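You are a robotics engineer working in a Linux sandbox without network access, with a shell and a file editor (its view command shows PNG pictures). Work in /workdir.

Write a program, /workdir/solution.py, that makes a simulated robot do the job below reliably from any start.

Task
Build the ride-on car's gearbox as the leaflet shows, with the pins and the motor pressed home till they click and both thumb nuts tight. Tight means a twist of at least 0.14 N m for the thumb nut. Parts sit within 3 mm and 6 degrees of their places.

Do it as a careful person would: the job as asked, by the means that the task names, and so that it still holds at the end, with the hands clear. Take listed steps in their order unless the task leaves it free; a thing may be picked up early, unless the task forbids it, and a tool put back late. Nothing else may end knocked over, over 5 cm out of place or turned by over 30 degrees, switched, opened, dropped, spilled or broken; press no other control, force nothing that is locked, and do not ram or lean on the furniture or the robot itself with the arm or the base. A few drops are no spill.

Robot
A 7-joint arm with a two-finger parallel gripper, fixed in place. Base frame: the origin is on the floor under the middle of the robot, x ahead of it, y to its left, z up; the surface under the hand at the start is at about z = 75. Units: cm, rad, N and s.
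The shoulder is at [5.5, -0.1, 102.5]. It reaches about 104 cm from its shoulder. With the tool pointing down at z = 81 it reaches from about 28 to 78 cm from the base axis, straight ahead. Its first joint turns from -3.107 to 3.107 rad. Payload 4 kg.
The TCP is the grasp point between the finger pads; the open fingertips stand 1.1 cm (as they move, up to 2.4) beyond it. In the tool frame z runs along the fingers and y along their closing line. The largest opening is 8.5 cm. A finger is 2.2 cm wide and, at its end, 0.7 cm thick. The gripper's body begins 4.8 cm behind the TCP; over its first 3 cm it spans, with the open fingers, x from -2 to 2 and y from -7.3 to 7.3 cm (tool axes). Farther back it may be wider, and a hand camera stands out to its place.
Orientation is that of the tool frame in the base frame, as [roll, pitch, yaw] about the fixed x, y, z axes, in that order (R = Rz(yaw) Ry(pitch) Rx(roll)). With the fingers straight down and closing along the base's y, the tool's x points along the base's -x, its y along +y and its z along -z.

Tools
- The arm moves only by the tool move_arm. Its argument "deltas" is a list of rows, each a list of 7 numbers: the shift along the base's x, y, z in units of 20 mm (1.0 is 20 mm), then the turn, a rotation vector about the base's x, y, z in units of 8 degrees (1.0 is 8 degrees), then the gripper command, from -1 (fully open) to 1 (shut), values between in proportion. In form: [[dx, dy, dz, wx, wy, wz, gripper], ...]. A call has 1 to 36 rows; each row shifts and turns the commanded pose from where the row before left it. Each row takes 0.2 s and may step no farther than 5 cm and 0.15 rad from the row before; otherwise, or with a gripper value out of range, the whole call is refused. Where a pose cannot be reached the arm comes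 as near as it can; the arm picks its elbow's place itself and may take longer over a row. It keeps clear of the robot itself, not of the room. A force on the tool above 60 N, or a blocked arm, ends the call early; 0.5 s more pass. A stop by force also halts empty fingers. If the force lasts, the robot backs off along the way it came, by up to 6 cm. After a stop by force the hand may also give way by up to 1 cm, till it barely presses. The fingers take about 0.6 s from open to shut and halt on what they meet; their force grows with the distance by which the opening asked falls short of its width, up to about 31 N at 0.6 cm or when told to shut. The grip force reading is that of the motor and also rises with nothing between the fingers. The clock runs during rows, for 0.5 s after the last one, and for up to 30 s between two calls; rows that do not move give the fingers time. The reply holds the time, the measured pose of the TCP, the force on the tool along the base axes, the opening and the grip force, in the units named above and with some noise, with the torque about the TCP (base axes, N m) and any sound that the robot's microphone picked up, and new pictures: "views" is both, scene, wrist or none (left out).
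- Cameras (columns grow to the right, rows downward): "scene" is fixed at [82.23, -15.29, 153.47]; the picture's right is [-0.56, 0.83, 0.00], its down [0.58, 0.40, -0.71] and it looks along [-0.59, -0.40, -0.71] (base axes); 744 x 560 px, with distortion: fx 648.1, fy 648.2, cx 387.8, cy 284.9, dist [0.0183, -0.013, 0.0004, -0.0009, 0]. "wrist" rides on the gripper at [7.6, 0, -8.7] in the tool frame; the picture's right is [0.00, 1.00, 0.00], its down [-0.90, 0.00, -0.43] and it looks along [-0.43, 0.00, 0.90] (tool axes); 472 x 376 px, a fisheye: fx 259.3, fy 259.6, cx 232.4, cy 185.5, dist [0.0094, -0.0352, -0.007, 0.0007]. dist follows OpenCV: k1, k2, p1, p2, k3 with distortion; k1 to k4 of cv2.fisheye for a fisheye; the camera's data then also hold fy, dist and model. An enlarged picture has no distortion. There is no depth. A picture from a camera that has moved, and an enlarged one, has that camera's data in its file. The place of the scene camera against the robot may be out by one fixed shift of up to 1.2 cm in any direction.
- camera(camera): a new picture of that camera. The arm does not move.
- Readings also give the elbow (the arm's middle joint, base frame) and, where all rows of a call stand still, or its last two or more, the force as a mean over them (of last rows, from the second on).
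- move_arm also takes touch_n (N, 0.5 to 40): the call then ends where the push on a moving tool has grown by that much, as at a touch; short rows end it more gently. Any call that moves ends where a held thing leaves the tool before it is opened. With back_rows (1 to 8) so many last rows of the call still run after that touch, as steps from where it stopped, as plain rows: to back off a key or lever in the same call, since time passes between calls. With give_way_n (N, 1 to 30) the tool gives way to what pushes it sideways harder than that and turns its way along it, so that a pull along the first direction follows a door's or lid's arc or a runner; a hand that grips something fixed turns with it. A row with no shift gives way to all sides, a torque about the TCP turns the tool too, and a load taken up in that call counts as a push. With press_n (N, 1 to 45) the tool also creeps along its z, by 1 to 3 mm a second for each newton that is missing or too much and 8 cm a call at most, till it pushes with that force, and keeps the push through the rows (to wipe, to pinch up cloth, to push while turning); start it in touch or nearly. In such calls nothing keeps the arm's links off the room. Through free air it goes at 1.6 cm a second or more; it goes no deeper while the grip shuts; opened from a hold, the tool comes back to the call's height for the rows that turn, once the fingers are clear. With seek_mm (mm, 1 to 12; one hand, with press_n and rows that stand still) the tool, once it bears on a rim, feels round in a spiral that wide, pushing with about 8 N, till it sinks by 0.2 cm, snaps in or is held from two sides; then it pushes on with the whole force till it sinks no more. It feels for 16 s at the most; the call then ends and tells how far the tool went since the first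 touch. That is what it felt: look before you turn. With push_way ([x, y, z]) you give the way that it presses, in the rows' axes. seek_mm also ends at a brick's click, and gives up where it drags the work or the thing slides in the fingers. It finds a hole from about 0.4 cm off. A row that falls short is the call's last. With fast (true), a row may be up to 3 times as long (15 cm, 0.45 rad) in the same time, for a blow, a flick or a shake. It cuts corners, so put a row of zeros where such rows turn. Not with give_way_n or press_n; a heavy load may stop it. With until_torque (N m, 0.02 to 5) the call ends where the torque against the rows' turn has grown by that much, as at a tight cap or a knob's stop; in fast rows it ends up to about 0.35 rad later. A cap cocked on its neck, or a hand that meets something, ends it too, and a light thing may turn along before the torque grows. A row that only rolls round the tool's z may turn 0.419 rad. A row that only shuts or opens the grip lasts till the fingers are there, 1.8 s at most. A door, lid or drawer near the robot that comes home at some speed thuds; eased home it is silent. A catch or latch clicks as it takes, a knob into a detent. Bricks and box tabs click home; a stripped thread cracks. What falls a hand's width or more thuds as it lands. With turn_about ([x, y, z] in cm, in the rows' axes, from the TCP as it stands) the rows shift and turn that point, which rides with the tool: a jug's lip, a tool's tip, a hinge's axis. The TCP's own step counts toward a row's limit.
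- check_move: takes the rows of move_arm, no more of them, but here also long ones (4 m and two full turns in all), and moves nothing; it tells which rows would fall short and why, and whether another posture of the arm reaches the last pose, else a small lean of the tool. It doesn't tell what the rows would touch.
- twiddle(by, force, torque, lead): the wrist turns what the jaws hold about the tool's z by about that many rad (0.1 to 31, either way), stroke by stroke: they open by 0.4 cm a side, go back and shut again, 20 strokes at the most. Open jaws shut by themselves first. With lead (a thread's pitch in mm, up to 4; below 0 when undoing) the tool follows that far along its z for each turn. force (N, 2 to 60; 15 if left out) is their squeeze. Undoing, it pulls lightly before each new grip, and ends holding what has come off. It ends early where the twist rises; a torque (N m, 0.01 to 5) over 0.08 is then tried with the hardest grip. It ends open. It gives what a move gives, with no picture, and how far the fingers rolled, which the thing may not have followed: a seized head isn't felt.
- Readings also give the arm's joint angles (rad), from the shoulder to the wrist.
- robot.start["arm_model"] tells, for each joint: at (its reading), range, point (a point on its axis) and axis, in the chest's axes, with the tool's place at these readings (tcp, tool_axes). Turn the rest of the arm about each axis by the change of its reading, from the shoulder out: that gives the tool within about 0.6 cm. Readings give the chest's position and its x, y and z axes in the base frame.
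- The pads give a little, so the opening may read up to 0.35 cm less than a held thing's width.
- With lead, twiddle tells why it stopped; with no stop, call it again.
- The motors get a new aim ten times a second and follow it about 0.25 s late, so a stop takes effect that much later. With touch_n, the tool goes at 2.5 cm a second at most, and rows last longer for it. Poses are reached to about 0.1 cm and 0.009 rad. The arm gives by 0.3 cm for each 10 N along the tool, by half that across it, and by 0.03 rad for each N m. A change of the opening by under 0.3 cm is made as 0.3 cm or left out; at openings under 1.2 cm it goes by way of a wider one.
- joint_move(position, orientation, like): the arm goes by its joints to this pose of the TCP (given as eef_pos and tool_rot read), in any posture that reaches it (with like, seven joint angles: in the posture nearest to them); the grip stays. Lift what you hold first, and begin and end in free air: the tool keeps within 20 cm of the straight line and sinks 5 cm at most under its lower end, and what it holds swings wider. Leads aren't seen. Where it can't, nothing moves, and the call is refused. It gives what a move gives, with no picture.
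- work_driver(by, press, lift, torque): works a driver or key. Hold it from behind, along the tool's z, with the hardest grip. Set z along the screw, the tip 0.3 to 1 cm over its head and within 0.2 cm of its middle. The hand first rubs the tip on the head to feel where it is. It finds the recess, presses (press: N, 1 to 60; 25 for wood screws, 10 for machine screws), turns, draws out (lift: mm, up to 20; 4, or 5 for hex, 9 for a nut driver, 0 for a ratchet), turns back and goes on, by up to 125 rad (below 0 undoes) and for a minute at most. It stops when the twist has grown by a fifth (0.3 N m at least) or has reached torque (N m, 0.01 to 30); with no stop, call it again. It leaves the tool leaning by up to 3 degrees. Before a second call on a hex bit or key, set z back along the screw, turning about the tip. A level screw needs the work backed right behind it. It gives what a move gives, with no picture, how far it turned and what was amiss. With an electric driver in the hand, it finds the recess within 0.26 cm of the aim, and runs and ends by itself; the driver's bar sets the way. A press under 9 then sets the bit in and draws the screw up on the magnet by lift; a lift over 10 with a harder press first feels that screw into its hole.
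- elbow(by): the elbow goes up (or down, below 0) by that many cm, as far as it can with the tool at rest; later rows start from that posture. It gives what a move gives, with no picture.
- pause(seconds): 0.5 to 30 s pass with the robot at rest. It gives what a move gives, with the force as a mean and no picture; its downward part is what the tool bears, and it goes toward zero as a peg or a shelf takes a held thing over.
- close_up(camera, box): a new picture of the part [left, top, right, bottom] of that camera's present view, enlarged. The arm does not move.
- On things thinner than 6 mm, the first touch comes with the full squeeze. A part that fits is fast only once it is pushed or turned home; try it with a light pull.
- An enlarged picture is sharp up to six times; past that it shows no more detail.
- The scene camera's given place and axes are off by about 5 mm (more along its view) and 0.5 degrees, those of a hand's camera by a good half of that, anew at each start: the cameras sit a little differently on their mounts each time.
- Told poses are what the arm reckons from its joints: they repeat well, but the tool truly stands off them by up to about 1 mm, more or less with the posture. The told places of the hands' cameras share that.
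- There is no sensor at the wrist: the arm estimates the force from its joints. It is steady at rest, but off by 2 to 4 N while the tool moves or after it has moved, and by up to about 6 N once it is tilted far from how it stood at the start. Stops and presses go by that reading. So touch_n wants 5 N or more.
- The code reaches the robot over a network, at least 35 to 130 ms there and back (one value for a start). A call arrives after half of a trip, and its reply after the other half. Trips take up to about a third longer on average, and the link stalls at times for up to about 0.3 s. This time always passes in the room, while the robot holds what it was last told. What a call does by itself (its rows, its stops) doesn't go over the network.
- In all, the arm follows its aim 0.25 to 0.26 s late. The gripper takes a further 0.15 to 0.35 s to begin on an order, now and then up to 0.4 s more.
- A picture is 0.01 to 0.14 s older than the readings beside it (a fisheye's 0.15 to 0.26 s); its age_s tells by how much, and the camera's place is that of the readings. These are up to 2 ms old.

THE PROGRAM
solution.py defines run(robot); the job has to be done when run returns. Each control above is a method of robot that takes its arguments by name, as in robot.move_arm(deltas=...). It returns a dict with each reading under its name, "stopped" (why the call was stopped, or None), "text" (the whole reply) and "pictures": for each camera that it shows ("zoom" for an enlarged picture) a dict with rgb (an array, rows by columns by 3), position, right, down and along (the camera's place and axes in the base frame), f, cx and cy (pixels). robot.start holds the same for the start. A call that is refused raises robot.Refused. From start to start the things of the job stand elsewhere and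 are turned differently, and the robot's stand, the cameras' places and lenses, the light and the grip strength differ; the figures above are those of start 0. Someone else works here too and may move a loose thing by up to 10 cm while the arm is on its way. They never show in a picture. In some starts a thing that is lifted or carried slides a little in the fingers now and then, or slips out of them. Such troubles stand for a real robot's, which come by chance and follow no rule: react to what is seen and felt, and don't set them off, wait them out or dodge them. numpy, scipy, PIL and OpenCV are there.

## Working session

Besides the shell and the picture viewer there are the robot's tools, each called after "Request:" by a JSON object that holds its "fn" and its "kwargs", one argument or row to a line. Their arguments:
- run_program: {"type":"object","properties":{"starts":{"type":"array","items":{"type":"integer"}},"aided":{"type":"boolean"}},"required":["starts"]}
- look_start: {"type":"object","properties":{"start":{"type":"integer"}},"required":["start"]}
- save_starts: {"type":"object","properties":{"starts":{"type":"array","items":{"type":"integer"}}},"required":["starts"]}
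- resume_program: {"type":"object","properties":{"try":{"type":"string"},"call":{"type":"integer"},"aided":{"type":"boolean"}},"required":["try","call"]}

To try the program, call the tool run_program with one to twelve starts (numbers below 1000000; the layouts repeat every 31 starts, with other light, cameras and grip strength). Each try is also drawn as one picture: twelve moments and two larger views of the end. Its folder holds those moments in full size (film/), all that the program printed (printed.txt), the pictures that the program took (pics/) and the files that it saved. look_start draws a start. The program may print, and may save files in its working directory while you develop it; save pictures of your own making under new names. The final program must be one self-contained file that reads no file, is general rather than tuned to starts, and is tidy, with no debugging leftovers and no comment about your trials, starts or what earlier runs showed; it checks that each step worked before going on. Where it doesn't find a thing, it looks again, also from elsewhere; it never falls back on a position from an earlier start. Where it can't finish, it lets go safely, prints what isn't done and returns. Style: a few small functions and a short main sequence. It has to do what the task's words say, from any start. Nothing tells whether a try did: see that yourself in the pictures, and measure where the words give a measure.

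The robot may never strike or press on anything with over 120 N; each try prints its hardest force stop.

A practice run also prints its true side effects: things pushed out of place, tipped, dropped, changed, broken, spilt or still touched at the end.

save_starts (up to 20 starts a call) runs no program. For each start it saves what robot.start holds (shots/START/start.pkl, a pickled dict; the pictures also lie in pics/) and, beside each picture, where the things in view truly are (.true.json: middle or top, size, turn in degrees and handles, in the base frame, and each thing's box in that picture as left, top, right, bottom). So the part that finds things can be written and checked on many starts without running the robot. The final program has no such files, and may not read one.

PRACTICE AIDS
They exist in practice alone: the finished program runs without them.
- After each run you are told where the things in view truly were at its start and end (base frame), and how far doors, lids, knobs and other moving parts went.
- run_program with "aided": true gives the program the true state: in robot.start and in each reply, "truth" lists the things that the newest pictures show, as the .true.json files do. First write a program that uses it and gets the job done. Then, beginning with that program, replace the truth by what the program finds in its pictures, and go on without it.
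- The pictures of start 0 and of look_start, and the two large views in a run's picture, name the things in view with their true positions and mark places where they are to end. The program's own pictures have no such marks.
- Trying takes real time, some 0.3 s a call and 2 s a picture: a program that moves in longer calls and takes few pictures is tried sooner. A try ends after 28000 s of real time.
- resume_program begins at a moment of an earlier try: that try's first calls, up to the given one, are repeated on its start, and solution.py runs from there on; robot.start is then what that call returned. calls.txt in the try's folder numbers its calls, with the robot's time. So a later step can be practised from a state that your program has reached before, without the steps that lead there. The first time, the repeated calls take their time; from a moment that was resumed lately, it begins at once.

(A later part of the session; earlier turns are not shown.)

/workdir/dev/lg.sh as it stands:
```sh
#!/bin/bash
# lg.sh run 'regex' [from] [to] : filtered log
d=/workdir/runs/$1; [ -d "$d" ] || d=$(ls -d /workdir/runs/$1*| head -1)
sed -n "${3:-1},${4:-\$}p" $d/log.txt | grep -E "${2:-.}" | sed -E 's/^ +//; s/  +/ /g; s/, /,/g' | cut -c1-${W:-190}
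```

```bash
cd /workdir; W=220 dev/lg.sh 023_start37 'choose_grasp|pick|=====|SETBACK|check|inspect|!|lower|gap|drag|set_down|DROP|end,| fit.*cover d'; grep twiddle runs/023_start37/raw.txt | cut -c1-80
```

```text
628 #0 ===== cover
646 #7 fit2 [3,5,7] cover d[-0.05,-0.02,-0.0] r1.4 a[1.56,1.71,1.61]
646 #7 fit3 [3,5,7] cover d[0.01,-0.03,-0.05] r0.2 a[0.98,0.85,0.84]
646 #7 inspect True cover [-30.68,12.21,-0.23] t11.4 y82.3 ERR@7 [0.0,0.1,-0.0] tilt 11/12 
646 #7 choose_grasp cover cost 11.28 lean 60 slant 50 w 3.4 at [5.69,-0.96,5.87] twist 7 
655 #9 fit4 [9] cover d[0.07,-0.03,0.0] r0.1 a[0.67]
662 #12 pick w 3.29 hand [-6.77,-4.7,0.06] ax [0.866,-0.0,-0.5] 
669 #15 fit6 [15] cover d[0.0,-0.03,-0.0] r0.3 a[0.54]
669 #15 fit7 [15] cover d[0.04,-0.01,-0.01] r0.0 a[0.55]
673 #18 fit9 [14,17,18] cover d[0.03,-0.0,0.02] r0.3 a[0.15,0.51,0.83] | case d[0.03,-0.06,0.0] r0.0 a[0.57,-0.04,0.57] | scene d[-0.03,-0.04,0.0] r0.0
673 #18 measure_gap hand [-6.69,-4.74,0.07] ax [0.867,0.006,-0.499] ERR@18 [0.0,-0.1,-0.1] tilt 1/1 
680 #23 lower 0.41 of 0.40 off [-0.0,0.0] lag 0.07 F [-1.7,-0.1,-3.6] 
688 #30 lower 1.51 of 1.60 off [0.03,-0.06] lag 0.40 F [-2.9,1.3,3.4] 
692 #35 fit11 [34,35] cover d[-0.01,0.01,-0.06] r0.4 a[0.93,0.78] | case d[0.0,-0.03,0.0] r0.0 a[0.07,0.3] | scene d[-0.0,-0.02,0.0] r0.0
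692 #35 check [-0.01,0.02,2.13] t0.5 y0.2 left 0.00 off [0.02,-0.01] ERR@35 [-0.0,0.0,-0.0] tilt 0/0 
692 #35 ===== thumb nut 1
713 #42 inspect True thumb nut 1 [-8.32,-8.85,-0.12] t0.2 y-111.4 ERR@42 [-0.0,0.1,0.0] tilt 0/0 
713 #42 choose_grasp thumb nut 1 cost 0.60 lean 0 slant 0 w 2.2 at [0.0,0.0,2.66] twist -48 
732 #47 pick w 2.21 hand [-0.06,-0.0,2.76] ax [-0.0,0.0,-1.0] 
738 #53 fit19 [53] case d[-0.0,-0.0,0.0] r0.0 a[0.17] | cover d[0.0,0.0,-0.0] r0.0 a[0.62] | scene d[-0.07,0.06,-0.01] r0.0
738 #53 fit20 [49,52,53] thumb nut 1 d[0.05,0.01,-0.05] r0.6 a[0.56,1.01,0.61] | case d[-0.03,0.01,-0.04] r0.1 a[0.01,-0.03,0.17] | cover d[0.03,0.16,0.03] r0.2 a[0.23,0.02,0.68] | scene d[0.01,0.05,0.01] r0.0
738 #53 measure_gap hand [-0.03,-0.05,2.73] ax [-0.017,-0.001,-1.0] ERR@53 [0.0,0.1,-0.0] tilt 0/1 
750 #64 lower 0.53 of 0.45 off [-0.03,-0.04] lag -0.05 F [-1.5,1.3,-2.2] 
752 #66 lower 0.74 of 0.70 off [-0.0,0.01] lag -0.06 F [-0.3,2.8,-2.2] 
756 #71 fit21 [71] case d[0.0,-0.0,0.0] r0.0 a[0.21] | cover d[-0.0,0.0,-0.0] r0.0 a[0.85] | scene d[-0.01,-0.01,-0.0] r0.0
756 #71 fit22 [70,71] thumb nut 1 d[-0.01,-0.01,-0.02] r0.6 a[1.11,1.64] | case d[0.01,-0.01,0.0] r0.1 a[-0.0,0.21] | cover d[-0.02,-0.01,0.0] r0.1 a[0.1,0.86] | scene d[0.0,-0.02,-0.0] r0.0
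756 #71 check [-1.59,-3.12,6.33] t0.5 y8.4 left 0.43 off [-0.02,0.01] ERR@71 [-0.0,0.1,0.0] tilt 1/0 
766 #78 ! fingers rolled: 15.184
844 #84 ! fingers rolled: 15.359
921 #91 ! fingers rolled: 7.505
921 #91 ! stopped: the twist at the wrist rose to the torque asked for
965 #94 fit23 [94] case d[-0.0,0.0,-0.0] r0.0 a[0.22] | cover d[0.0,-0.0,0.0] r0.0 a[0.87] | scene d[0.04,-0.04,0.0] r0.0
965 #94 fit24 [93,94] thumb nut 1 d[0.0,0.02,-0.06] r0.3 a[1.23,1.59] | case d[0.0,-0.0,0.0] r0.1 a[0.0,0.22] | cover d[0.05,0.05,-0.0] r0.1 a[0.13,0.87] | scene d[-0.04,0.03,-0.0] r0.0
965 #94 check [-1.62,-3.11,5.84] t0.8 y-4.1 left -0.06 off [0.0,0.02] ERR@94 [0.0,0.1,0.0] tilt 1/0 
965 #94 ===== thumb nut 2
970 #97 end,real 818 s TODO ['thumb nut 2','motor']
   829 #78 twiddle 0 [64.24, -23.83, 85.41] F [0.6, 3.7, -0.7] w 3.24 q [-0.1, 1
   906 #84 twiddle 0 [64.34, -23.83, 85.5] F [0.0, 2.1, -1.2] w 3.24 q [-0.1, 1.
   963 #91 twiddle 0 [64.34, -23.93, 85.66] F [0.0, 2.6, -1.9] w 3.24 q [-0.3, 0
```

```bash
cd /workdir; ls; wc -l dev/src/*.py; cat dev/src/1_models.py
```

```text
dev
pics
runs
shots
solution.py
start0
tools_list.py
  311 dev/src/1_models.py
  309 dev/src/2_vision.py
  206 dev/src/3_arm.py
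  674 dev/src/4_job.py
 1500 total
"""Builds the ride-on car's gearbox: four pins, four gears, cover, two thumb nuts, motor.

Each thing is modelled as a few rounded prisms. That one model gives the edges to match in
the pictures, tells what hides what, and keeps the hand clear of it.
Units are cm, rad and N. Poses are 4x4 matrices, in the base frame unless said otherwise.
"""
from collections import namedtuple
from functools import lru_cache

import cv2
import numpy as np
from numpy.lib.stride_tricks import sliding_window_view
from numpy.linalg import inv, norm
from scipy.spatial.transform import Rotation


class Setback(Exception):
    """A step did not work out, and may be tried again."""


class Impasse(Exception):
    """The job cannot go on."""


# ---------------------------------------------------------------- poses

X, Y, Z = np.eye(3)


def pose(position=(0, 0, 0), turn=(0, 0, 0)):
    """Poses from positions and rotation vectors."""
    position, turn = np.broadcast_arrays(np.asarray(position, float), np.asarray(turn, float))
    poses = np.tile(np.eye(4), position.shape[:-1] + (1, 1))
    rotations = Rotation.from_rotvec(turn.reshape(-1, 3).copy()).as_matrix()
    poses[..., :3, :3] = rotations.reshape(position.shape + (3,))
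    poses[..., :3, 3] = position
    return poses


def about(axis, angles):
    return pose(turn=np.multiply.outer(angles, axis))


def apply(poses, points):
    return points @ np.swapaxes(poses[..., :3, :3], -1, -2) + poses[..., None, :3, 3]


def point(poses, local):
    return poses[..., :3, :3] @ np.asarray(local, float) + poses[..., :3, 3]


def difference(start, end):
    """The shift and the rotation vector that lead from one pose to another."""
    turn = Rotation.from_matrix(end[:3, :3] @ start[:3, :3].T).as_rotvec()
    return np.r_[end[:3, 3] - start[:3, 3], turn]


def nudged(start, step):
    """The pose shifted by step[:3] and turned about its own origin by step[3:]."""
    end = pose(turn=step[3:]) @ start
    end[:3, 3] = start[:3, 3] + step[:3]
    return end


def raised(poses, height):
    return pose(np.multiply.outer(height, Z)) @ poses


def tilt(poses):
    """The angle between a pose's z and the upright."""
    return np.arccos(np.clip(poses[..., 2, 2], -1, 1))


def swing(start, end):
    """The rotation vector of the shortest turn between two unit vectors."""
    axis = np.cross(start, end)
    sine = norm(axis, axis=-1, keepdims=True)
    return axis / (sine + 1e-12) * np.arctan2(sine, np.sum(start * end, -1, keepdims=True))


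def grid(*axes):
    return np.stack(np.meshgrid(*axes, indexing='ij'), -1).reshape(-1, len(axes))


def circle(count):
    return np.arange(count) * 2 * np.pi / count


DOWN = about(X, np.pi)


# ---------------------------------------------------------------- shapes

# A rectangle grown by a radius, standing from low to high. Its edges name the lines that
# show in pictures: top, bottom, sides, inner top. Painted ones have the shape's colour.
Prism = namedtuple('Prism', 'x y half_x half_y radius low high wall edges painted')
# Where the pads may close on a part: round the z axis of a frame, from some headings.
Handle = namedtuple('Handle', 'width low high headings cost frame', defaults=(circle(24), 0, pose()))
# Log red/green, log blue/green and log brightness, less those of the board's wood.
Colour = namedtuple('Colour', 'mean spread')


def rod(radius, low, high, edges='', at=(0, 0), wall=999, painted=True):
    return Prism(*at, 0, 0, radius, low, high, wall, edges, painted)


def block(half_x, half_y, low, high, edges='', at=(0, 0), radius=0, wall=999, painted=True):
    return Prism(*at, half_x - radius, half_y - radius, radius, low, high, wall, edges, painted)


def ring(radius, height, at=(0, 0)):
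    return rod(radius, height, height, 't', at)


def outline(prism, height, spacing, inset=0):
    """Points round a prism at some height, each followed by its tangent."""
    radius, half = prism.radius - inset, np.array([prism.half_x, prism.half_y])
    count = 4 * max(3, round(np.pi / 2 * radius / spacing)) if radius else 0
    normals = np.exp(2j * np.pi * (np.arange(count) + .5) / max(count, 1))[:, None].view(float)
    pieces = [np.c_[np.sign(normals) * half + radius * normals, normals[:, ::-1] * [-1, 1]]]
    for along in np.eye(2)[half > 0]:
        steps = np.linspace(-1, 1, int(2 * half @ along / spacing) + 2)[:, None] * half * along
        for side in (-1, 1):
            pieces.append(np.c_[steps + side * (half + radius) * along[::-1], 0 * steps + along])
    flat = np.concatenate(pieces)
    return np.insert(flat + [prism.x, prism.y, 0, 0], [2, 4], [height, 0], axis=1)


def flanks(prism, eye, spacing):
    """Points and tangents of the two upright lines that bound a prism as seen from the eye."""
    centre, half = np.array([prism.x, prism.y]), np.array([prism.half_x, prism.half_y])
    heights = np.arange(prism.low + spacing / 2, prism.high, spacing)[:, None]
    lines = []
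    for side in (-1, 1):
        corner = centre
        for _ in range(2):
            way = eye[:2] - corner
            angle = np.arctan2(way[1], way[0]) + side * np.arccos(min(1, prism.radius / norm(way)))
            normal = np.array([np.cos(angle), np.sin(angle)])
            corner = centre + np.sign(normal) * half
        lines.append(np.r_[corner + prism.radius * normal, 0, Z] + heights * np.r_[Z, 0, 0, 0])
    return np.concatenate(lines)


class Shape:
    """The model of a thing.

    It is searched for in cells of the size grain. Beyond is a shape whose edges must not show,
    as they would where a long line is mistaken for the thing.
    """

    def __init__(self, prisms, grain=.3, colour=None, handles=(), symmetric=True, beyond=None):
        self.prisms, self.grain, self.colour = prisms, grain, colour
        self.handles, self.symmetric, self.beyond = handles, symmetric, beyond
        solids = [p for p in prisms if p.high > p.low]
        self.table = np.array([p[:8] for p in solids]).T
        self.rims = np.concatenate([np.zeros((0, 6))] + [
            outline(p, height, 1.5 * grain, inset) for p in prisms for key, height, inset in
            (('t', p.high, 0), ('b', p.low, 0), ('i', p.high, p.wall)) if key in p.edges])
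        self.hulls = [(p.painted, self._skin(p, p.high - p.low)) for p in solids]
        self.hull = np.concatenate([hull for _, hull in self.hulls])
        self.skin = np.concatenate([self._skin(p, self._spacing(p)) for p in solids])
        self.centre = (self.hull.min(0) + self.hull.max(0)) / 2
        self.radius = norm(self.hull - self.centre, axis=1).max()

    @staticmethod
    def _spacing(prism):
        return max(.6, (min(prism.half_x, prism.half_y) + prism.radius) * .6)

    def _skin(self, prism, rise):
        heights = np.linspace(prism.low, prism.high, round((prism.high - prism.low) / rise + .49) + 1)
        return np.concatenate([outline(prism, z, self._spacing(prism))[:, :3] for z in heights])

    def edges(self, eye):
        """Points and tangents of the lines to be expected from the eye, hidden ones too."""
        sides = [flanks(p, eye, 1.5 * self.grain) for p in self.prisms if 's' in p.edges]
        return np.concatenate([self.rims] + sides)

    def _section(self, x, y):
        """Signed distances from the prisms' outlines, for x and y taken from their middles."""
        half_x, half_y, radius = self.table[2:5]
        x, y = abs(x) - half_x, abs(y) - half_y
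        return np.hypot(np.maximum(x, 0), np.maximum(y, 0)) + np.minimum(np.maximum(x, y), 0) - radius

    def distance(self, points):
        """The signed distance of points from the shape."""
        x, y, z = np.moveaxis(points, -1, 0)[..., None]
        low, high, wall = self.table[5:]
        across = self._section(x - self.table[0], y - self.table[1])
        across, along = np.maximum(across, -across - wall), np.maximum(low - z, z - high)
        outside = np.hypot(np.maximum(across, 0), np.maximum(along, 0))
        return (outside + np.minimum(np.maximum(across, along), 0)).min(-1)

    def hides(self, points, eye, skin=.015):
        """Which of the points the shape hides from the eye."""
        length = norm(eye - points, axis=1)[:, None]
        dx, dy, dz = ((eye - points) / length + 1e-9).T[..., None]
        x, y, z = points.T[..., None]
        middle_x, middle_y, half_x, half_y, _, low, high, wall = self.table
        x, y = x - middle_x, y - middle_y
        levels = np.array([low + skin - z, high - skin - z]) / dz
        enter, leave = np.maximum(levels.min(0), 0), np.minimum(levels.max(0), length - 3)
        nearest = [((i * half_x - x) * dx + (j * half_y - y) * dy) / (dx * dx + dy * dy)
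                   for i, j in ((0, 0), (1, 1), (1, -1), (-1, 1), (-1, -1))]
        steps = np.clip([enter, leave, *nearest], enter, leave)
        gaps = self._section(x + steps * dx, y + steps * dy)
        return ((enter < leave) & (gaps.min(0) < -skin) & (gaps.max(0) > skin - wall)).any(1)


def fingertip(opening):
    """How far the fingertips stand beyond the TCP."""
    return np.sqrt(5.712 ** 2 - (opening / 2 - .49) ** 2) - 3.27


@lru_cache(maxsize=None)
def hand_shape(opening):
    tip, half = fingertip(opening), opening / 2
    fingers = [prism for side in (-1, 1) for prism in (
        block(1.1, .35, tip - 3.75, tip, at=(0, side * (half + .35))),
        block(.8, .3, tip - 3.75, tip - .6, at=(0, side * (half + 1))),
        block(1.6, 1.4, -3, tip - 3.75, at=(0, side * (half + 1.4))))]
    return Shape(fingers + [
        block(2, min(half + 4.6, 7.3), -4.8, -3, wall=3.6), block(2, 7, -7.8, -4.8),
        rod(3.8, -17, -7.8), block(1.5, 1.5, -11.5, -8.5, at=(8.2, 0)),
        block(1.4, 2.5, -12.5, -8, at=(-5.1, 0)), block(3.6, 4.5, -17, -14, at=(3.6, 0)),
        rod(4.7, -37, -17)])


def gear_shape(teeth, pinion, wheel, hub, top, colour):
    """A gear of module 1 mm: its pinion below, the wheel, and the hub on top."""
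    pitch, (low, high) = teeth / 20, wheel
    prisms = [rod(pitch + .08, low, high, 'tb'), ring(pitch - .42, high), ring(max(.4 * pitch, .81), high),
              rod(hub, high, top, 'tbs'), ring(.27, top), ring(.27, 0)]
    prisms += [rod(pinion / 20 + .08, 0, low, 'bs')] if pinion else []
    handles = [Handle(2 * hub, high, top), Handle(2 * pitch + .2, low, high, cost=3)]
    return Shape(prisms, .03 * pitch + .03, colour, handles)


# The board, the case and the leaflet have their z = 0 on the board, and x toward the motor.
BOARD_Z, BOARD_THICKNESS, CASE_FLOOR, RACK_TOP = 76.4, 1.4, .3, 1.35
BOSSES = [(-4.7, 0, 1.2), (-.74, 1.061, 1.2), (1.8, -.717, 2.15), (4.337, .466, 3.08)]
STUDS = [(-1.6, -3.1), (2.4, 3.1)]
RACK = [(x, -6.2) for x in (-16.1, -19.5, -22.9, -26.3)]
MOTOR_AXIS = (6.701, .05)
WOOD = (.17, -.36, 4.8)

# The board comes with the table, the case's floor, and a strip behind it that is left to other things.
BOARD = Shape([block(33, 14, -30, 0, 't'), block(90, 60, -30, -BOARD_THICKNESS),
               block(8.8, 4.2, -30, CASE_FLOOR, radius=2.9), block(24, 10, -BOARD_THICKNESS, 2.2, at=(-28, 33))])
FITTINGS = Shape(
    [block(6.2, 1.15, 0, RACK_TOP, 't', (-21.2, -6.2), wall=.9), rod(1.9, 0, 2.8, 'ts', (8.8, 10))]
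    + [rod(1.1, 0, RACK_TOP, at=hole, wall=.85) for hole in RACK]
    + [rod(.25, 0, 1.5, at=(x, y)) for x in (16.3, 26.3) for y in (-7, 7)]
    + [block(1.05, .55, 0, 1, at=(x, y)) for x in (-4.2, 0, 4.2) for y in (-5, 5)]
    + [block(.55, 1.05, 0, 1, at=(x, 0)) for x in (-9.57, 9.57)])
LEAFLET = Shape([block(21, 15.1, -8, 0, 't', (0, 15.1))], grain=.4)
CASE = Shape(
    [block(9, 4.4, 0, 2.13, 'tbi', radius=3.06, wall=.31)]
    + [prism for x, y, top in BOSSES for prism in (
        rod(.51, .3, top - .14, 'ts', (x, y), wall=.26), ring(.262, top - .14, (x, y)))]
    + [prism for at in STUDS for prism in (
        rod(.465, .3, 5.55, 'ts', at), rod(.24, 5.55, 7.02, 's', at), ring(.155, 7.1, at))],
    .12, Colour((-.2, .39, -.3), (.09, .12, 1)), symmetric=False)
COVER = Shape(
    [block(9, 4.4, 0, 3.62, 'tbs', radius=3.06, wall=.31), block(8.8, 4.2, 3.4, 3.62, radius=2.9),
     block(2.5, .55, 3.62, 4.85, 'tbs', (-.5, 0)),
     rod(1.69, 3.62, 4.62, 'tbsi', MOTOR_AXIS, wall=.254), ring(.71, 3.77, MOTOR_AXIS),
     rod(1.5, 3.62, 3.96, 'tb', (-5.5, 0))] + [ring(.28, 3.62, at) for at in STUDS],
    .15, Colour((-.12, .19, .2), (.06, .07, .8)),
    [Handle(1.2, 3.62, 4.85, circle(2), 0, pose(-.5 * X)),
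     Handle(5, 3.62, 4.85, circle(2) + np.pi / 2, 1.5, pose(-.5 * X)),
     Handle(3.38, 3.62, 4.62, circle(24), 3, pose((*MOTOR_AXIS, 0)))], symmetric=False)
PIN = Shape([rod(.25, .1, 5.1, 'tbs'), ring(.15, 5.2), ring(.15, 0)], .06,
            handles=[Handle(.5, low, low + 1.7, cost=cost) for low, cost in ((3.5, 0), (2.6, 2), (1.75, 3))]
            + [Handle(5.2, -.25, .25, circle(2), 8, pose(2.6 * Z, turn * X)) for turn in (np.pi / 2, -np.pi / 2)],
            beyond=Shape([rod(.25, -1.3, -.2, 's'), rod(.25, 5.4, 6.5, 's')], .06))
NUT = Shape([rod(1.065, .3, 1.3, 'tbs'), rod(.7, 0, .3, 'bs'), ring(.28, 1.3), ring(.28, 0)], .05,
            Colour((.8, .18, -.5), (.3, .2, 1.2)), [Handle(2.16, .3, 1.3)])
MOTOR = Shape(
    [rod(.55, 0, .8, 'tbs', painted=False), rod(.12, .8, 1.6, painted=False),
     rod(.55, 1.6, 1.9, painted=False), rod(1.385, 1.9, 5.85, 'tbs', painted=False),
     rod(1.385, 5.85, 6.35, 'ts'), rod(.41, 6.35, 6.7, 't', painted=False)],
    .09, Colour((-.2, .42, -1.2), (.14, .2, .6)), [Handle(2.77, 3.6, 6.3)])
GEARS = {
    'output gear': gear_shape(68, 0, (0, .8), 1.05, 2.0, Colour((-.15, .29, .5), (.07, .09, .6))),
    'blue gear': gear_shape(50, 14, (.9, 1.7), .65, 2.6, Colour((-.6, .8, -.2), (.2, .25, 1.2))),
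    'orange gear': gear_shape(44, 12, (.9, 1.7), .65, 2.6, Colour((.4, -.44, -.1), (.12, .22, 1.2))),
    'green gear': gear_shape(38, 12, (.9, 1.7), .65, 2.4, Colour((-.8, -.2, -.3), (.25, .25, 1.2)))}


class Body:
    """A thing in the room. Its pose is None till it is found, and in the tool frame while held."""

    def __init__(self, name, shape, seat=None, place=None):
        self.name, self.shape, self.seat, self.pose = name, shape, seat, place
        self.held = False

    def frame(self, tool):
        return tool if self.held else np.eye(4)

    def where(self, tool):
        return self.frame(tool) @ self.pose

    @property
    def centre(self):
        return point(self.pose, self.shape.centre)

    def distance(self, points):
        return self.shape.distance(apply(inv(self.pose), points))
```

```bash
cd /workdir; cat dev/src/2_vision.py
```

```text
# ---------------------------------------------------------------- matching models to pictures

# Spreads: how far a pose may be off, as three shifts and three turns.
LOOSE = (1, 1, 1, .3, .3, .3)
LEVEL = (1, 1, .02, .001, .001, .1)
UPRIGHT = (.3, .3, .3, .002, .002, .05)
FIXED = (.08, .08, .03, .002, .002, .004)
STANDING = (.12, .12, .04, .01, .01, .01)
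IN_HAND = (.15, .04, .12, .008, .03, .008)
SCENE_SHIFT = (.15, .15, .05, .0002, .0002, .0002)
STILL = (1e-4,) * 6
FOUND = .55     # the agreement at which a thing counts as seen
PLAIN = .68     # at which a close inspection bears it out
SURE = 1.1      # and at which no other pose needs to be tried


def visible(points, eye, placed, margin=-.015):
    """Which points none of the placed shapes, grown by a margin, hides from the eye."""
    seen = np.ones(len(points), bool)
    for shape, place in placed:
        local, lens = apply(inv(place), points), point(inv(place), eye)
        rays = (lens - local) / norm(lens - local, axis=1)[:, None]
        near = seen & (norm(np.cross(shape.centre - local, rays), axis=1) < shape.radius)
        if near.any():
            seen[near] = ~shape.hides(local[near], lens, -margin)
    return seen


class Camera:
    """A camera's error: its pose is the true one in the frame of the told one."""

    def __init__(self):
        self.pose, self.wood = np.eye(4), np.array(WOOD)


class View:
    """An enlarged picture, with the camera and the hand as they stood."""

    def __init__(self, picture, camera, tool, opening):
        self.picture, self.camera, self.tool = picture, camera, tool
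        axes = np.c_[picture['right'], picture['down'], picture['along']]
        self.told = pose(picture['position'], Rotation.from_matrix(axes).as_rotvec())
        self.hand = hand_shape(round(min(opening, 8.5), 1))
        self.log = np.log(picture['rgb'].astype(np.float32) + 8)
        self.size = np.array(self.log.shape[1::-1])

    @property
    def pose(self):
        return self.told @ self.camera.pose

    def project(self, points):
        """The pixels of points, and the centimetres that a pixel spans there."""
        local, picture = apply(inv(self.pose), np.atleast_2d(points)), self.picture
        scale = np.maximum(local[:, 2], 1) / picture['f']
        return local[:, :2] / scale[:, None] + [picture['cx'], picture['cy']], scale

    def covers(self, pixels, margin=3):
        return ((pixels > margin) & (pixels < self.size - 1 - margin)).all(-1)

    def edges(self, shape, place, others):
        """A placed shape's edge points that show here, with their normals in the picture."""
        eye = point(inv(place), self.pose[:3, 3])
        local = shape.edges(eye)
        local = local[~shape.hides(local[:, :3], eye)]
        points = apply(place, local[:, :3])
        pixels, _ = self.project(points)
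        tangents = self.project(apply(place, local[:, :3] + .01 * local[:, 3:]))[0] - pixels
        normals = tangents[:, ::-1] * [1, -1] / (norm(tangents, axis=1)[:, None] + 1e-9)
        placed, eye = [(body.shape, body.where(self.tool)) for body in others], self.pose[:3, 3]
        shown = (self.covers(pixels) & visible(points, eye, placed)
                 & visible(points, eye, [(self.hand, self.tool)], margin=.08))
        return local[shown, :3], normals[shown]

    def likeness(self, log, colour):
        """How much each pixel is like a colour, from 0 to 1."""
        misses = (chroma(log) - self.camera.wood - colour.mean) / colour.spread
        return np.exp(-.5 * np.sum(misses ** 2, -1)).astype(np.float32)


class Change(View):
    """What is new in a view against an earlier one from the same place; it stands in for a colour."""

    def __init__(self, view, earlier):
        vars(self).update(vars(view))
        marks = apply(pose((*view.pose[:2, 3], BOARD_Z)), grid([-9, 9], [-9, 9], [0]))
        warp = cv2.getPerspectiveTransform(*(np.float32(v.project(marks)[0]) for v in (earlier, view)))
        old = cv2.warpPerspective(earlier.log, warp, view.log.shape[1::-1], borderMode=cv2.BORDER_REPLICATE)
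        new = view.log - cv2.GaussianBlur(view.log - old, (0, 0), 7)    # less the shade of the arm
        self.log = new - np.clip(new, cv2.erode(old, None), cv2.dilate(old, None))

    def likeness(self, log, colour):
        return np.tanh(norm(log, axis=-1) / .25) ** 2


def chroma(log):
    return np.stack([log[..., 0] - log[..., 1], log[..., 2] - log[..., 1], log.mean(-1)], -1)


def sample(image, pixels):
    x, y = np.moveaxis(pixels, -1, 0).astype(np.float32)
    return cv2.remap(image, x, y, cv2.INTER_LINEAR, borderMode=cv2.BORDER_REPLICATE)


class Patch:
    """A part of a picture at a shape's grain, on which poses of that shape are scored."""
    WAYS = 12

    def __init__(self, view, shape, centre, reach, others):
        (middle,), (scale,) = view.project(centre)
        self.view, self.shape, self.others = view, shape, others
        self.grain = max(shape.grain, scale)
        self.step, self.slack = self.grain / scale, int(1.3 * reach / self.grain) + 1
        cells = np.arange(2 * (int((1.25 * shape.radius + bool(shape.beyond)) / self.grain) + self.slack) + 7)
        self.corner = middle - cells.mean() * self.step
        pixels = self.corner + self.step * np.stack(np.meshgrid(cells, cells), -1)
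        log = sample(cv2.GaussianBlur(view.log, (0, 0), max(.7, self.step / 2)), pixels)
        inside = view.covers(pixels, 1)
        self.colour = view.likeness(log, shape.colour) * inside if shape.colour else None
        dy, dx = np.gradient(log, axis=(0, 1))
        slopes = np.array([norm(dx * np.cos(a) + dy * np.sin(a), axis=2) for a in circle(self.WAYS) / 2])
        steepest = slopes.max(0) + 1e-6
        lines = (slopes / steepest) ** 8 * steepest ** 2 / (steepest ** 2 + .03 ** 2) * inside
        lines = np.array([cv2.GaussianBlur(line, (0, 0), .9) for line in lines], np.float32)
        self.lines = sliding_window_view(lines - lines.mean(0), (2 * self.slack + 1,) * 2, (1, 2))

    def cells(self, points):
        return np.round((self.view.project(points)[0] - self.corner) / self.step).astype(np.int32)

    def edge_scores(self, shape, place):
        """How well the shown edge points lie on lines, at each shift of the picture."""
        local, normals = self.view.edges(shape, place, self.others)
        x, y = np.clip(self.cells(apply(place, local)) - self.slack, 0, self.lines.shape[1] - 1).T
        ways = np.round(np.arctan2(normals[:, 1], normals[:, 0]) / np.pi * self.WAYS).astype(int)
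        total = np.zeros(self.lines.shape[3:], np.float32)
        for cell in zip(ways % self.WAYS, y, x):
            total += self.lines[cell]
        return 3 * (total - .05 * len(x)) / (len(x) / 2 + .3 * len(shape.rims) + 20)

    def colour_scores(self, place):
        """The shape's colour inside its outline less that just outside, at each shift."""
        whole, paint = np.zeros((2, *self.colour.shape), np.uint8)
        for painted, hull in self.shape.hulls:
            corners = cv2.convexHull(self.cells(apply(place, hull)))
            for mask in (whole, paint)[:1 + painted]:
                cv2.fillConvexPoly(mask, corners, 1)
        band = cv2.dilate(whole, np.ones((7, 7))) - whole
        kernel = np.float32(paint / (paint.sum() + 1) - band / (band.sum() + 1))
        inner = slice(self.slack, -self.slack)
        return cv2.matchTemplate(self.colour.astype(np.float32), kernel[inner, inner], cv2.TM_CCORR)

    def scores(self, place):
        scores = self.edge_scores(self.shape, place)
        if self.shape.beyond:
            scores -= np.maximum(self.edge_scores(self.shape.beyond, place), 0)
        return scores + .5 * self.colour_scores(place) if self.shape.colour else scores

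    def score(self, place):
        return self.scores(place)[self.slack, self.slack]


def match_edges(view, body, others, reach):
    """A body's edge points and their normals, with the pixels of the edges found near them."""
    place = body.where(view.tool)
    local, normals = view.edges(body.shape, place, others)
    if not len(local):
        return local, normals, normals
    pixels, scale = view.project(apply(place, local))
    span = max(2, reach / scale.mean())
    steps = np.linspace(-span, span, 25)
    image = cv2.GaussianBlur(view.log, (0, 0), max(.9, span / 7))
    profiles = sample(image, pixels[:, None] + steps[:, None] * normals[:, None])
    slopes = norm(np.gradient(profiles, axis=1), axis=2)
    left, middle, right = slopes[:, :-2], slopes[:, 1:-1], slopes[:, 2:]
    peaks = (middle > left) & (middle >= right) & (middle > .006)
    best = np.argmax(peaks * np.sqrt(middle) * np.exp(-(steps[1:-1] / span) ** 2), 1)
    rows = np.arange(len(best))
    exact = steps[1:-1] + span / 24 * (left - right) / np.minimum(left - 2 * middle + right, -1e-9)
    found = peaks[rows, best]
    return local[found], normals[found], (pixels + exact[rows, best, None] * normals)[found]


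def match_whole(view, body, others, reach):
    """The same, from the shift of the picture at which the whole body fits best."""
    place = body.where(view.tool)
    local, normals = view.edges(body.shape, place, others)
    patch = Patch(view, body.shape, point(place, body.shape.centre), reach, others)
    shift = np.array(cv2.minMaxLoc(np.float32(patch.scores(place)))[3]) - patch.slack
    return local, normals, view.project(apply(place, local))[0] + shift * patch.step


def edge_equations(view, body, match, free, tolerance):
    """Weighted misses of matched edge points, and their derivatives by the free poses."""
    local, normals, targets = match
    place, camera = body.where(view.tool), view.pose
    points = apply(place, local)
    pixels, scale = view.project(points)
    misses = np.sum((targets - pixels) * normals, 1) * scale
    seen = apply(inv(camera), points)
    slopes = np.c_[normals, -np.sum(normals * seen[:, :2], 1) / seen[:, 2]] @ camera[:3, :3].T
    rows = np.zeros((len(points), len(free), 6))
    for thing, sign, frame, origin in ((body, 1, body.frame(view.tool), place),
                                       (view.camera, -1, view.told, camera)):
        if thing in free:
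            moments = np.cross(points - origin[:3, 3], slopes)
            rows[:, free.index(thing)] = sign * np.c_[slopes @ frame[:3, :3], moments @ frame[:3, :3]]
    variance = (.015 ** 2 + (.3 * scale) ** 2) * max(1, len(points) / 12)
    weights = (variance * (1 + (misses / tolerance) ** 2) ** 2) ** -.5
    return np.c_[rows.reshape(len(points), 6 * len(free)), misses] * weights[:, None]


def fit(views, spreads, world, jump=0, reaches=(.25, .15, .1, .07, .05, .05)):
    """Moves bodies and cameras, each within its spread, till the edges lie on the pictures'."""
    free = list(spreads)
    starts, firmness = [thing.pose for thing in free], 1 / np.concatenate(list(spreads.values()))
    pairs = [(view, body) for view in views for body in free if isinstance(body, Body)]
    for match, reach in [(match_whole, jump)] * (jump > 0) + [(match_edges, r) for r in reaches]:
        matches = [match(view, body, [b for b in world if b is not body], reach) for view, body in pairs]
        for _ in range(4):
            strain = np.concatenate([difference(s, thing.pose) for s, thing in zip(starts, free)])
            system = np.concatenate(
                [np.c_[np.diag(firmness), -strain * firmness]]
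                + [edge_equations(*pair, found, free, reach / 2) for pair, found in zip(pairs, matches)])
            steps = np.linalg.lstsq(system[:, :-1], system[:, -1], rcond=None)[0]
            for thing, step in zip(free, steps.reshape(-1, 6)):
                thing.pose = nudged(thing.pose, step)


def agreement(views, body, world):
    """How well the pictures bear out a body's pose."""
    others, scores = [b for b in world if b is not body], []
    for view in views:
        place = body.where(view.tool)
        scores.append(Patch(view, body.shape, point(place, body.shape.centre), 0, others).score(place))
    return np.mean(scores)


def search(views, body, world, guesses, reach, rise=0, spread=LOOSE, doubt=lambda: 0):
    """Puts a body at the best pose near one of the guesses and tells how well that agrees.

    The guesses are shifted by up to reach sideways and by up to rise in height. Doubt tells
    what speaks against the body's present pose.
    """
    shape, others = body.shape, [b for b in world if b is not body]
    centre = point(guesses, shape.centre).mean(0)
    patches = [Patch(view, shape, centre, np.hypot(reach, rise) + 1, others) for view in views]
    grain = min(patch.grain for patch in patches)
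    level = np.arange(-reach, reach + 1e-6, grain * 1.3)
    shifts = grid(level, level, np.linspace(-rise, rise, 2 * round(rise / grain / 3) + 1))
    cells = [np.clip(p.cells(centre + shifts) - p.cells(centre) + p.slack, 0, 2 * p.slack).T for p in patches]
    peaks = []
    for guess in guesses:
        total = np.mean([patch.scores(guess)[y, x] for patch, (x, y) in zip(patches, cells)], 0)
        peaks.append((total.max(), pose(shifts[total.argmax()]) @ guess))
    tried, results = [], []
    for _, body.pose in sorted(peaks, key=lambda peak: -peak[0]):
        mark = np.r_[body.pose[:3, 2 if shape.symmetric else 0], body.centre / shape.radius]
        if len(tried) < 8 and all(norm(mark - other) > .4 for other in tried) and doubt() < .7:
            tried.append(mark)
            fit(views, {body: spread}, world, reaches=grain * np.array([3, 2, 1.5, 1, .7]))
            results.append((agreement(views, body, world) - doubt(), body.pose))
    score, body.pose = max(results or [(0, body.pose)], key=lambda result: result[0])
    return score


def straighten(views, body, world):
    """Stands a body upright if the pictures bear that out about as well as its lean."""
    leaning, score = body.pose, agreement(views, body, world)
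    top = pose(point(leaning, body.shape.hull[:, 2].max() * Z))
    body.pose = top @ pose(turn=swing(leaning[:3, 2], Z)) @ inv(top) @ leaning
    fit(views, {body: UPRIGHT}, world)
    if agreement(views, body, world) < .93 * score:
        body.pose = leaning


def attitudes(tilts, count):
    """Turns that tilt an axis by each of these degrees, in up to count directions."""
    return np.concatenate([about(Z, circle(round(count * np.sin(angle)) or 1)) @ about(Y, angle)
                           for angle in np.radians(tilts)])


def resting(shape, turns, spot, level):
    """A shape's poses with its middle over a spot and its lowest point so far above the board."""
    places = np.r_[spot[:2], 0] - point(turns, shape.centre)
    places[:, 2] = BOARD_Z + level - apply(turns, shape.hull)[..., 2].min(1)
    return pose(places) @ turns


def colour_spots(view, shape, frame, extent, known=()):
    """Where the picture has lone patches of a shape's colour and size, on a plane of the frame.

    Patches that lie on the fingers or on a known thing count for less.
    """
    image = view.likeness(cv2.GaussianBlur(view.log, (0, 0), 1), shape.colour)
    free = np.ones_like(image)
    for hull in [apply(body.pose, hull) for body in known for _, hull in body.shape.hulls] + [
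            apply(view.tool, hull) for _, hull in view.hand.hulls[:6]]:
        cv2.fillConvexPoly(free, cv2.convexHull(np.int32(view.project(hull)[0])), .25)
    paint = np.ptp(np.concatenate([hull for painted, hull in shape.hulls if painted]), axis=0)
    cell = paint.max() / 22
    xs, ys = (np.arange(low, high, cell) for low, high in extent)
    points = apply(frame, grid(xs, ys, [shape.centre[2]]))
    pixels = view.project(points)[0].reshape(len(xs), len(ys), 2)
    plane = sample(image * cv2.erode(free, np.ones((5, 5))), pixels) * np.float32(view.covers(pixels))
    plane = cv2.GaussianBlur(plane, (0, 0), paint[1] / 4.5 / cell)
    halo = cv2.circle(np.zeros((41, 41), np.uint8), (20, 20), 20, 1)
    blobs = ((plane - cv2.dilate(plane, halo)) * (plane == cv2.dilate(plane, np.ones((9, 9))))).ravel()
    return [(blobs[i], points[i]) for i in np.argsort(-blobs)[:8] if blobs[i] > .02]
```

```bash
cd /workdir; cat dev/src/3_arm.py; cat dev/build.py
```

```text
# ---------------------------------------------------------------- the arm

SHOULDER = np.array([6, 0, 102.5])
UPPER_ARM, FOREARM, HAND = 42.08, 31.44, 30.95
LENS = np.array([7.63, 0, -8.68])
LENS_POSE = pose(LENS) @ about(Y, -.4448) @ about(Z, np.pi / 2)
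SAFE_Z = BOARD_Z + 8.4      # above the studs and all that stands on the board
GIVE = .06                  # cm for each N with which the tool bears down
ROOM = 3.0                  # a gap this wide counts as free


def wrist_of(tools):
    return point(tools, (0, 0, -HAND)) - SHOULDER


def heading_of(vectors):
    return np.arctan2(vectors[..., 1], vectors[..., 0])


def strain(tools):
    """How awkward tool poses are for the arm with its elbow up; infinite out of reach."""
    wrist = wrist_of(tools)
    span = norm(wrist, axis=-1)
    cosine = (span ** 2 + FOREARM ** 2 - UPPER_ARM ** 2) / (2 * span * FOREARM)
    slope = np.arccos(wrist[..., 2] / span) + np.arccos(np.clip(cosine, -1, 1))
    hand = inv(about(Z, heading_of(wrist)) @ about(Y, slope)) @ tools
    roll = np.arctan(hand[..., 1, 2] / (hand[..., 0, 2] + 1e-9))
    hand = about(Z, -roll) @ hand
    bend = np.arctan2(hand[..., 0, 2], hand[..., 2, 2])
    twist = heading_of(-(about(Y, -bend) @ hand)[..., 0])
    reached = ((span > 26.3) & (span < 71.7) & (abs(bend) < 1.9) & (abs(twist) < 2.7)
               & (norm((tools[..., :3, 3] - SHOULDER)[..., :2], axis=-1) > 20))
    cost = .05 * twist ** 4 / 4 + .4 * roll ** 2 + 2 * np.maximum(.35 - bend, 0) + .2 * np.maximum(span - 68, 0)
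    return np.where(reached, cost, np.inf)


def posture(tool):
    """A tool pose as position, lean, and twist against the arm's heading."""
    lean = swing(-Z, tool[:3, 2])
    twist = heading_of((pose(turn=-lean) @ tool)[:, 0]) - heading_of(wrist_of(tool))
    return np.r_[tool[:3, 3], lean, (twist + np.pi) % (2 * np.pi) - np.pi]


def tools_at(postures):
    """The tool poses of postures, drawn in or pushed out to where the arm reaches."""
    tools = pose(postures[:, :3], postures[:, 3:6]) @ DOWN
    wrist = wrist_of(tools)
    flat, rise = norm(wrist[:, :2], axis=1), wrist[:, 2]
    wanted = np.clip(flat, np.sqrt(np.maximum(26 ** 2 - rise ** 2, 225)), np.sqrt(72 ** 2 - rise ** 2))
    tools[:, :2, 3] += wrist[:, :2] * (wanted / flat - 1)[:, None]
    return tools @ about(Z, -heading_of(wrist) - postures[:, 6])


def eased(change, step):
    """Fractions of a move that starts and ends gently, in rows of about step at the most."""
    rows = int(1.5 * max(norm(change[:3]) / step, norm(change[3:]) / .13)) + 1
    return (1 - np.cos(np.linspace(0, np.pi, rows + 1)[1:, None])) / 2


def leg(start, end):
    return start + eased(end - start, 3.5) * (end - start)


def clearance(points, tools, bodies):
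    """For each tool pose, the least gap between points that ride with it and the bodies."""
    cloud = apply(tools, points)
    gaps = np.full(cloud.shape[:-1], ROOM)
    for body in bodies:
        near = norm(cloud - body.centre, axis=-1) < body.shape.radius + ROOM
        gaps[near] = np.minimum(gaps[near], body.distance(cloud[near]))
    return gaps.min(-1)


def crowding(gaps, least=.1):
    return np.where(gaps > least, .3 / np.maximum(gaps, least) - .3 / ROOM, np.inf)


class Arm:
    """The robot, with the pose that it was last told, what it holds and its cameras."""

    def __init__(self, robot):
        self.robot, self.lenses = robot, robot.start['pictures']
        self.cameras = {'wrist': Camera(), 'scene': Camera()}
        self.load, self.opening, self.clicked = None, 8.5, False
        self.read(robot.start)
        self.aim = self.tool

    def read(self, reply):
        self.reply, self.width = reply, reply['grip_width']
        self.tool = pose(reply['eef_pos'], Rotation.from_euler('xyz', reply['tool_rot']).as_rotvec())
        self.clicked |= 'snap' in reply['text']

    @property
    def lag(self):
        """How far the tool stands above where it was told to go."""
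        return self.tool[2, 3] - self.aim[2, 3]

    @property
    def bearing(self):
        """The force with which the tool bears down, by how much the arm gives."""
        return self.lag / GIVE

    def call(self, control, **arguments):
        """Uses a control that moves the arm by itself; tells why it stopped."""
        self.read(getattr(self.robot, control)(**arguments))
        self.aim = self.tool
        return self.reply['stopped'] or ''

    def follow(self, path, hold=1, **options):
        """Goes through tool poses; tells whether a touch ended the move early."""
        steps, last = [], self.aim
        for target in list(path) + [path[-1]] * hold:
            change, last = difference(last, target), target
            count = int(max(norm(change[:3]) / 4.8, norm(change[3:]) / .145)) + 1
            steps += [change / count] * count
        for first in range(0, len(steps), 36):
            rows = [[*(step[:3] / 2), *np.degrees(step[3:] / 8), 1 - self.opening / 4.25]
                    for step in steps[first:first + 36]]
            self.read(self.robot.move_arm(deltas=np.array(rows).tolist(), **options))
            if self.reply['stopped']:
                break
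        stopped = self.reply['stopped'] or ''
        self.aim = self.tool if stopped else last
        if self.load and (self.width < .2 or 'left the tool' in stopped):
            self.let_go(fall=self.load.where(self.tool)[2, 3] - BOARD_Z)
            raise Setback('it slipped out of the fingers')
        if stopped and 'as much as was ask' not in stopped:
            raise Setback(stopped)
        return bool(stopped)

    def glide(self, target, step=1.0, **options):
        """Goes straight to a pose."""
        change = difference(self.aim, target)
        return self.follow([nudged(self.aim, part * change) for part in eased(change, step)], **options)

    def grip(self, opening):
        self.opening = min(opening, 8.5)
        self.follow([self.aim], hold=2)

    def let_go(self, fall=0):
        self.load.pose, self.load.held, self.load = raised(self.load.where(self.tool), -fall), False, None

    def outline(self):
        """Points on the hand and on what it holds, in the tool frame."""
        points = hand_shape(round(min(max(self.width, self.opening), 8.5), 1)).skin
        return np.r_[points, apply(self.load.pose, self.load.shape.skin)] if self.load else points

    def travel(self, target, obstacles):
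        """Goes to a pose: straight if it is close by, else up, over the things on the board and down."""
        if norm(difference(self.aim, target) * [1, 1, 0, 8, 8, 8]) < 1:
            self.glide(target)
        else:
            self.follow([*self.route(target, obstacles), target])
        miss = norm(difference(self.tool, target) * np.repeat([1, 15], 3))
        if miss > .17:
            self.aim = self.tool
            if miss > .6:
                raise Setback('the arm did not get there')
            self.glide(target)

    def route(self, target, obstacles):
        start, end, points = posture(self.aim), posture(target), self.outline()
        start[6] += 2 * np.pi * round((self.reply['joint angles'][6] - start[6]) / (2 * np.pi))
        routes = []
        for extra, power in ((0, 1), (0, 3), (0, .4), (8, 1), (8, 3), (8, .4), (18, 1)):
            parts = np.r_[[[0]], eased(end - start, 3.5)]
            over = start + (end - start) * parts ** np.repeat([1, power], [3, 4])
            lowest = apply(tools_at(over), points)[..., 2].min(1)
            over[:, 2] += np.maximum(SAFE_Z + extra - lowest, 0)
            routes.append((clearance(points, tools_at(over), obstacles).min(), over))
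            if routes[-1][0] > 1:
                break
        over = max(routes, key=lambda route: route[0])[1]
        return tools_at(np.r_[leg(start, over[0]), over[1:], leg(over[-1], end)])

    def settle(self, target, local):
        """Goes to a pose, and repeats small moves till a point of the tool frame is right over its place."""
        wanted = point(target, local)
        for attempt in range(6):
            self.glide(target, step=.4, hold=0)
            miss = (wanted - point(self.tool, local)) * [1, 1, 0]
            if norm(miss) < .03 + .005 * attempt:
                break
            target = pose(.7 * miss) @ target
        self.aim = raised(self.aim, self.lag)

    def eye(self, name, tool):
        """The true pose of a camera."""
        lens = self.lenses[name]
        axes = Rotation.from_matrix(np.c_[lens['right'], lens['down'], lens['along']]).as_rotvec()
        return (tool @ LENS_POSE if name == 'wrist' else pose(lens['position'], axes)) @ self.cameras[name].pose

    def zoom(self, name, target, half):
        """An enlarged picture round a point, in a list that is empty if the camera does not cover it."""
        lens, local = self.lenses[name], point(inv(self.eye(name, self.tool)), target)
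        off_axis = np.arctan2(norm(local[:2]), local[2])
        spread = off_axis if name == 'wrist' else np.tan(min(off_axis, 1.5))
        pixel = [lens['cx'], lens['cy']] + lens['f'] * spread * local[:2] / (norm(local[:2]) + 1e-9)
        size, half = lens['rgb'].shape[1::-1], max(20, lens['f'] * np.arctan(half / norm(local)))
        low, high = np.clip(pixel - half, 0, size), np.clip(pixel + half, 0, size)
        if (high - low).min() < 25:
            return []
        picture = self.robot.close_up(camera=name, box=np.r_[low, high].astype(int).tolist())['pictures']['zoom']
        return [View(picture, self.cameras[name], self.tool, self.width)]


import sys,glob
src=''.join(open(f).read() for f in sorted(glob.glob('/workdir/dev/src/*.py')))
open('/workdir/dev/clean.py','w').write(src)
opt=dict(a.split('=') for a in sys.argv[1:] if '=' in a)
if 'final' not in sys.argv: src+='\nOPT = %r\n'%opt+open('/workdir/dev/hooks.py').read()+(open('/workdir/dev/'+opt['extra']).read() if 'extra' in opt else '')
open('/workdir/solution.py','w').write(src); compile(src,'s','exec')
```

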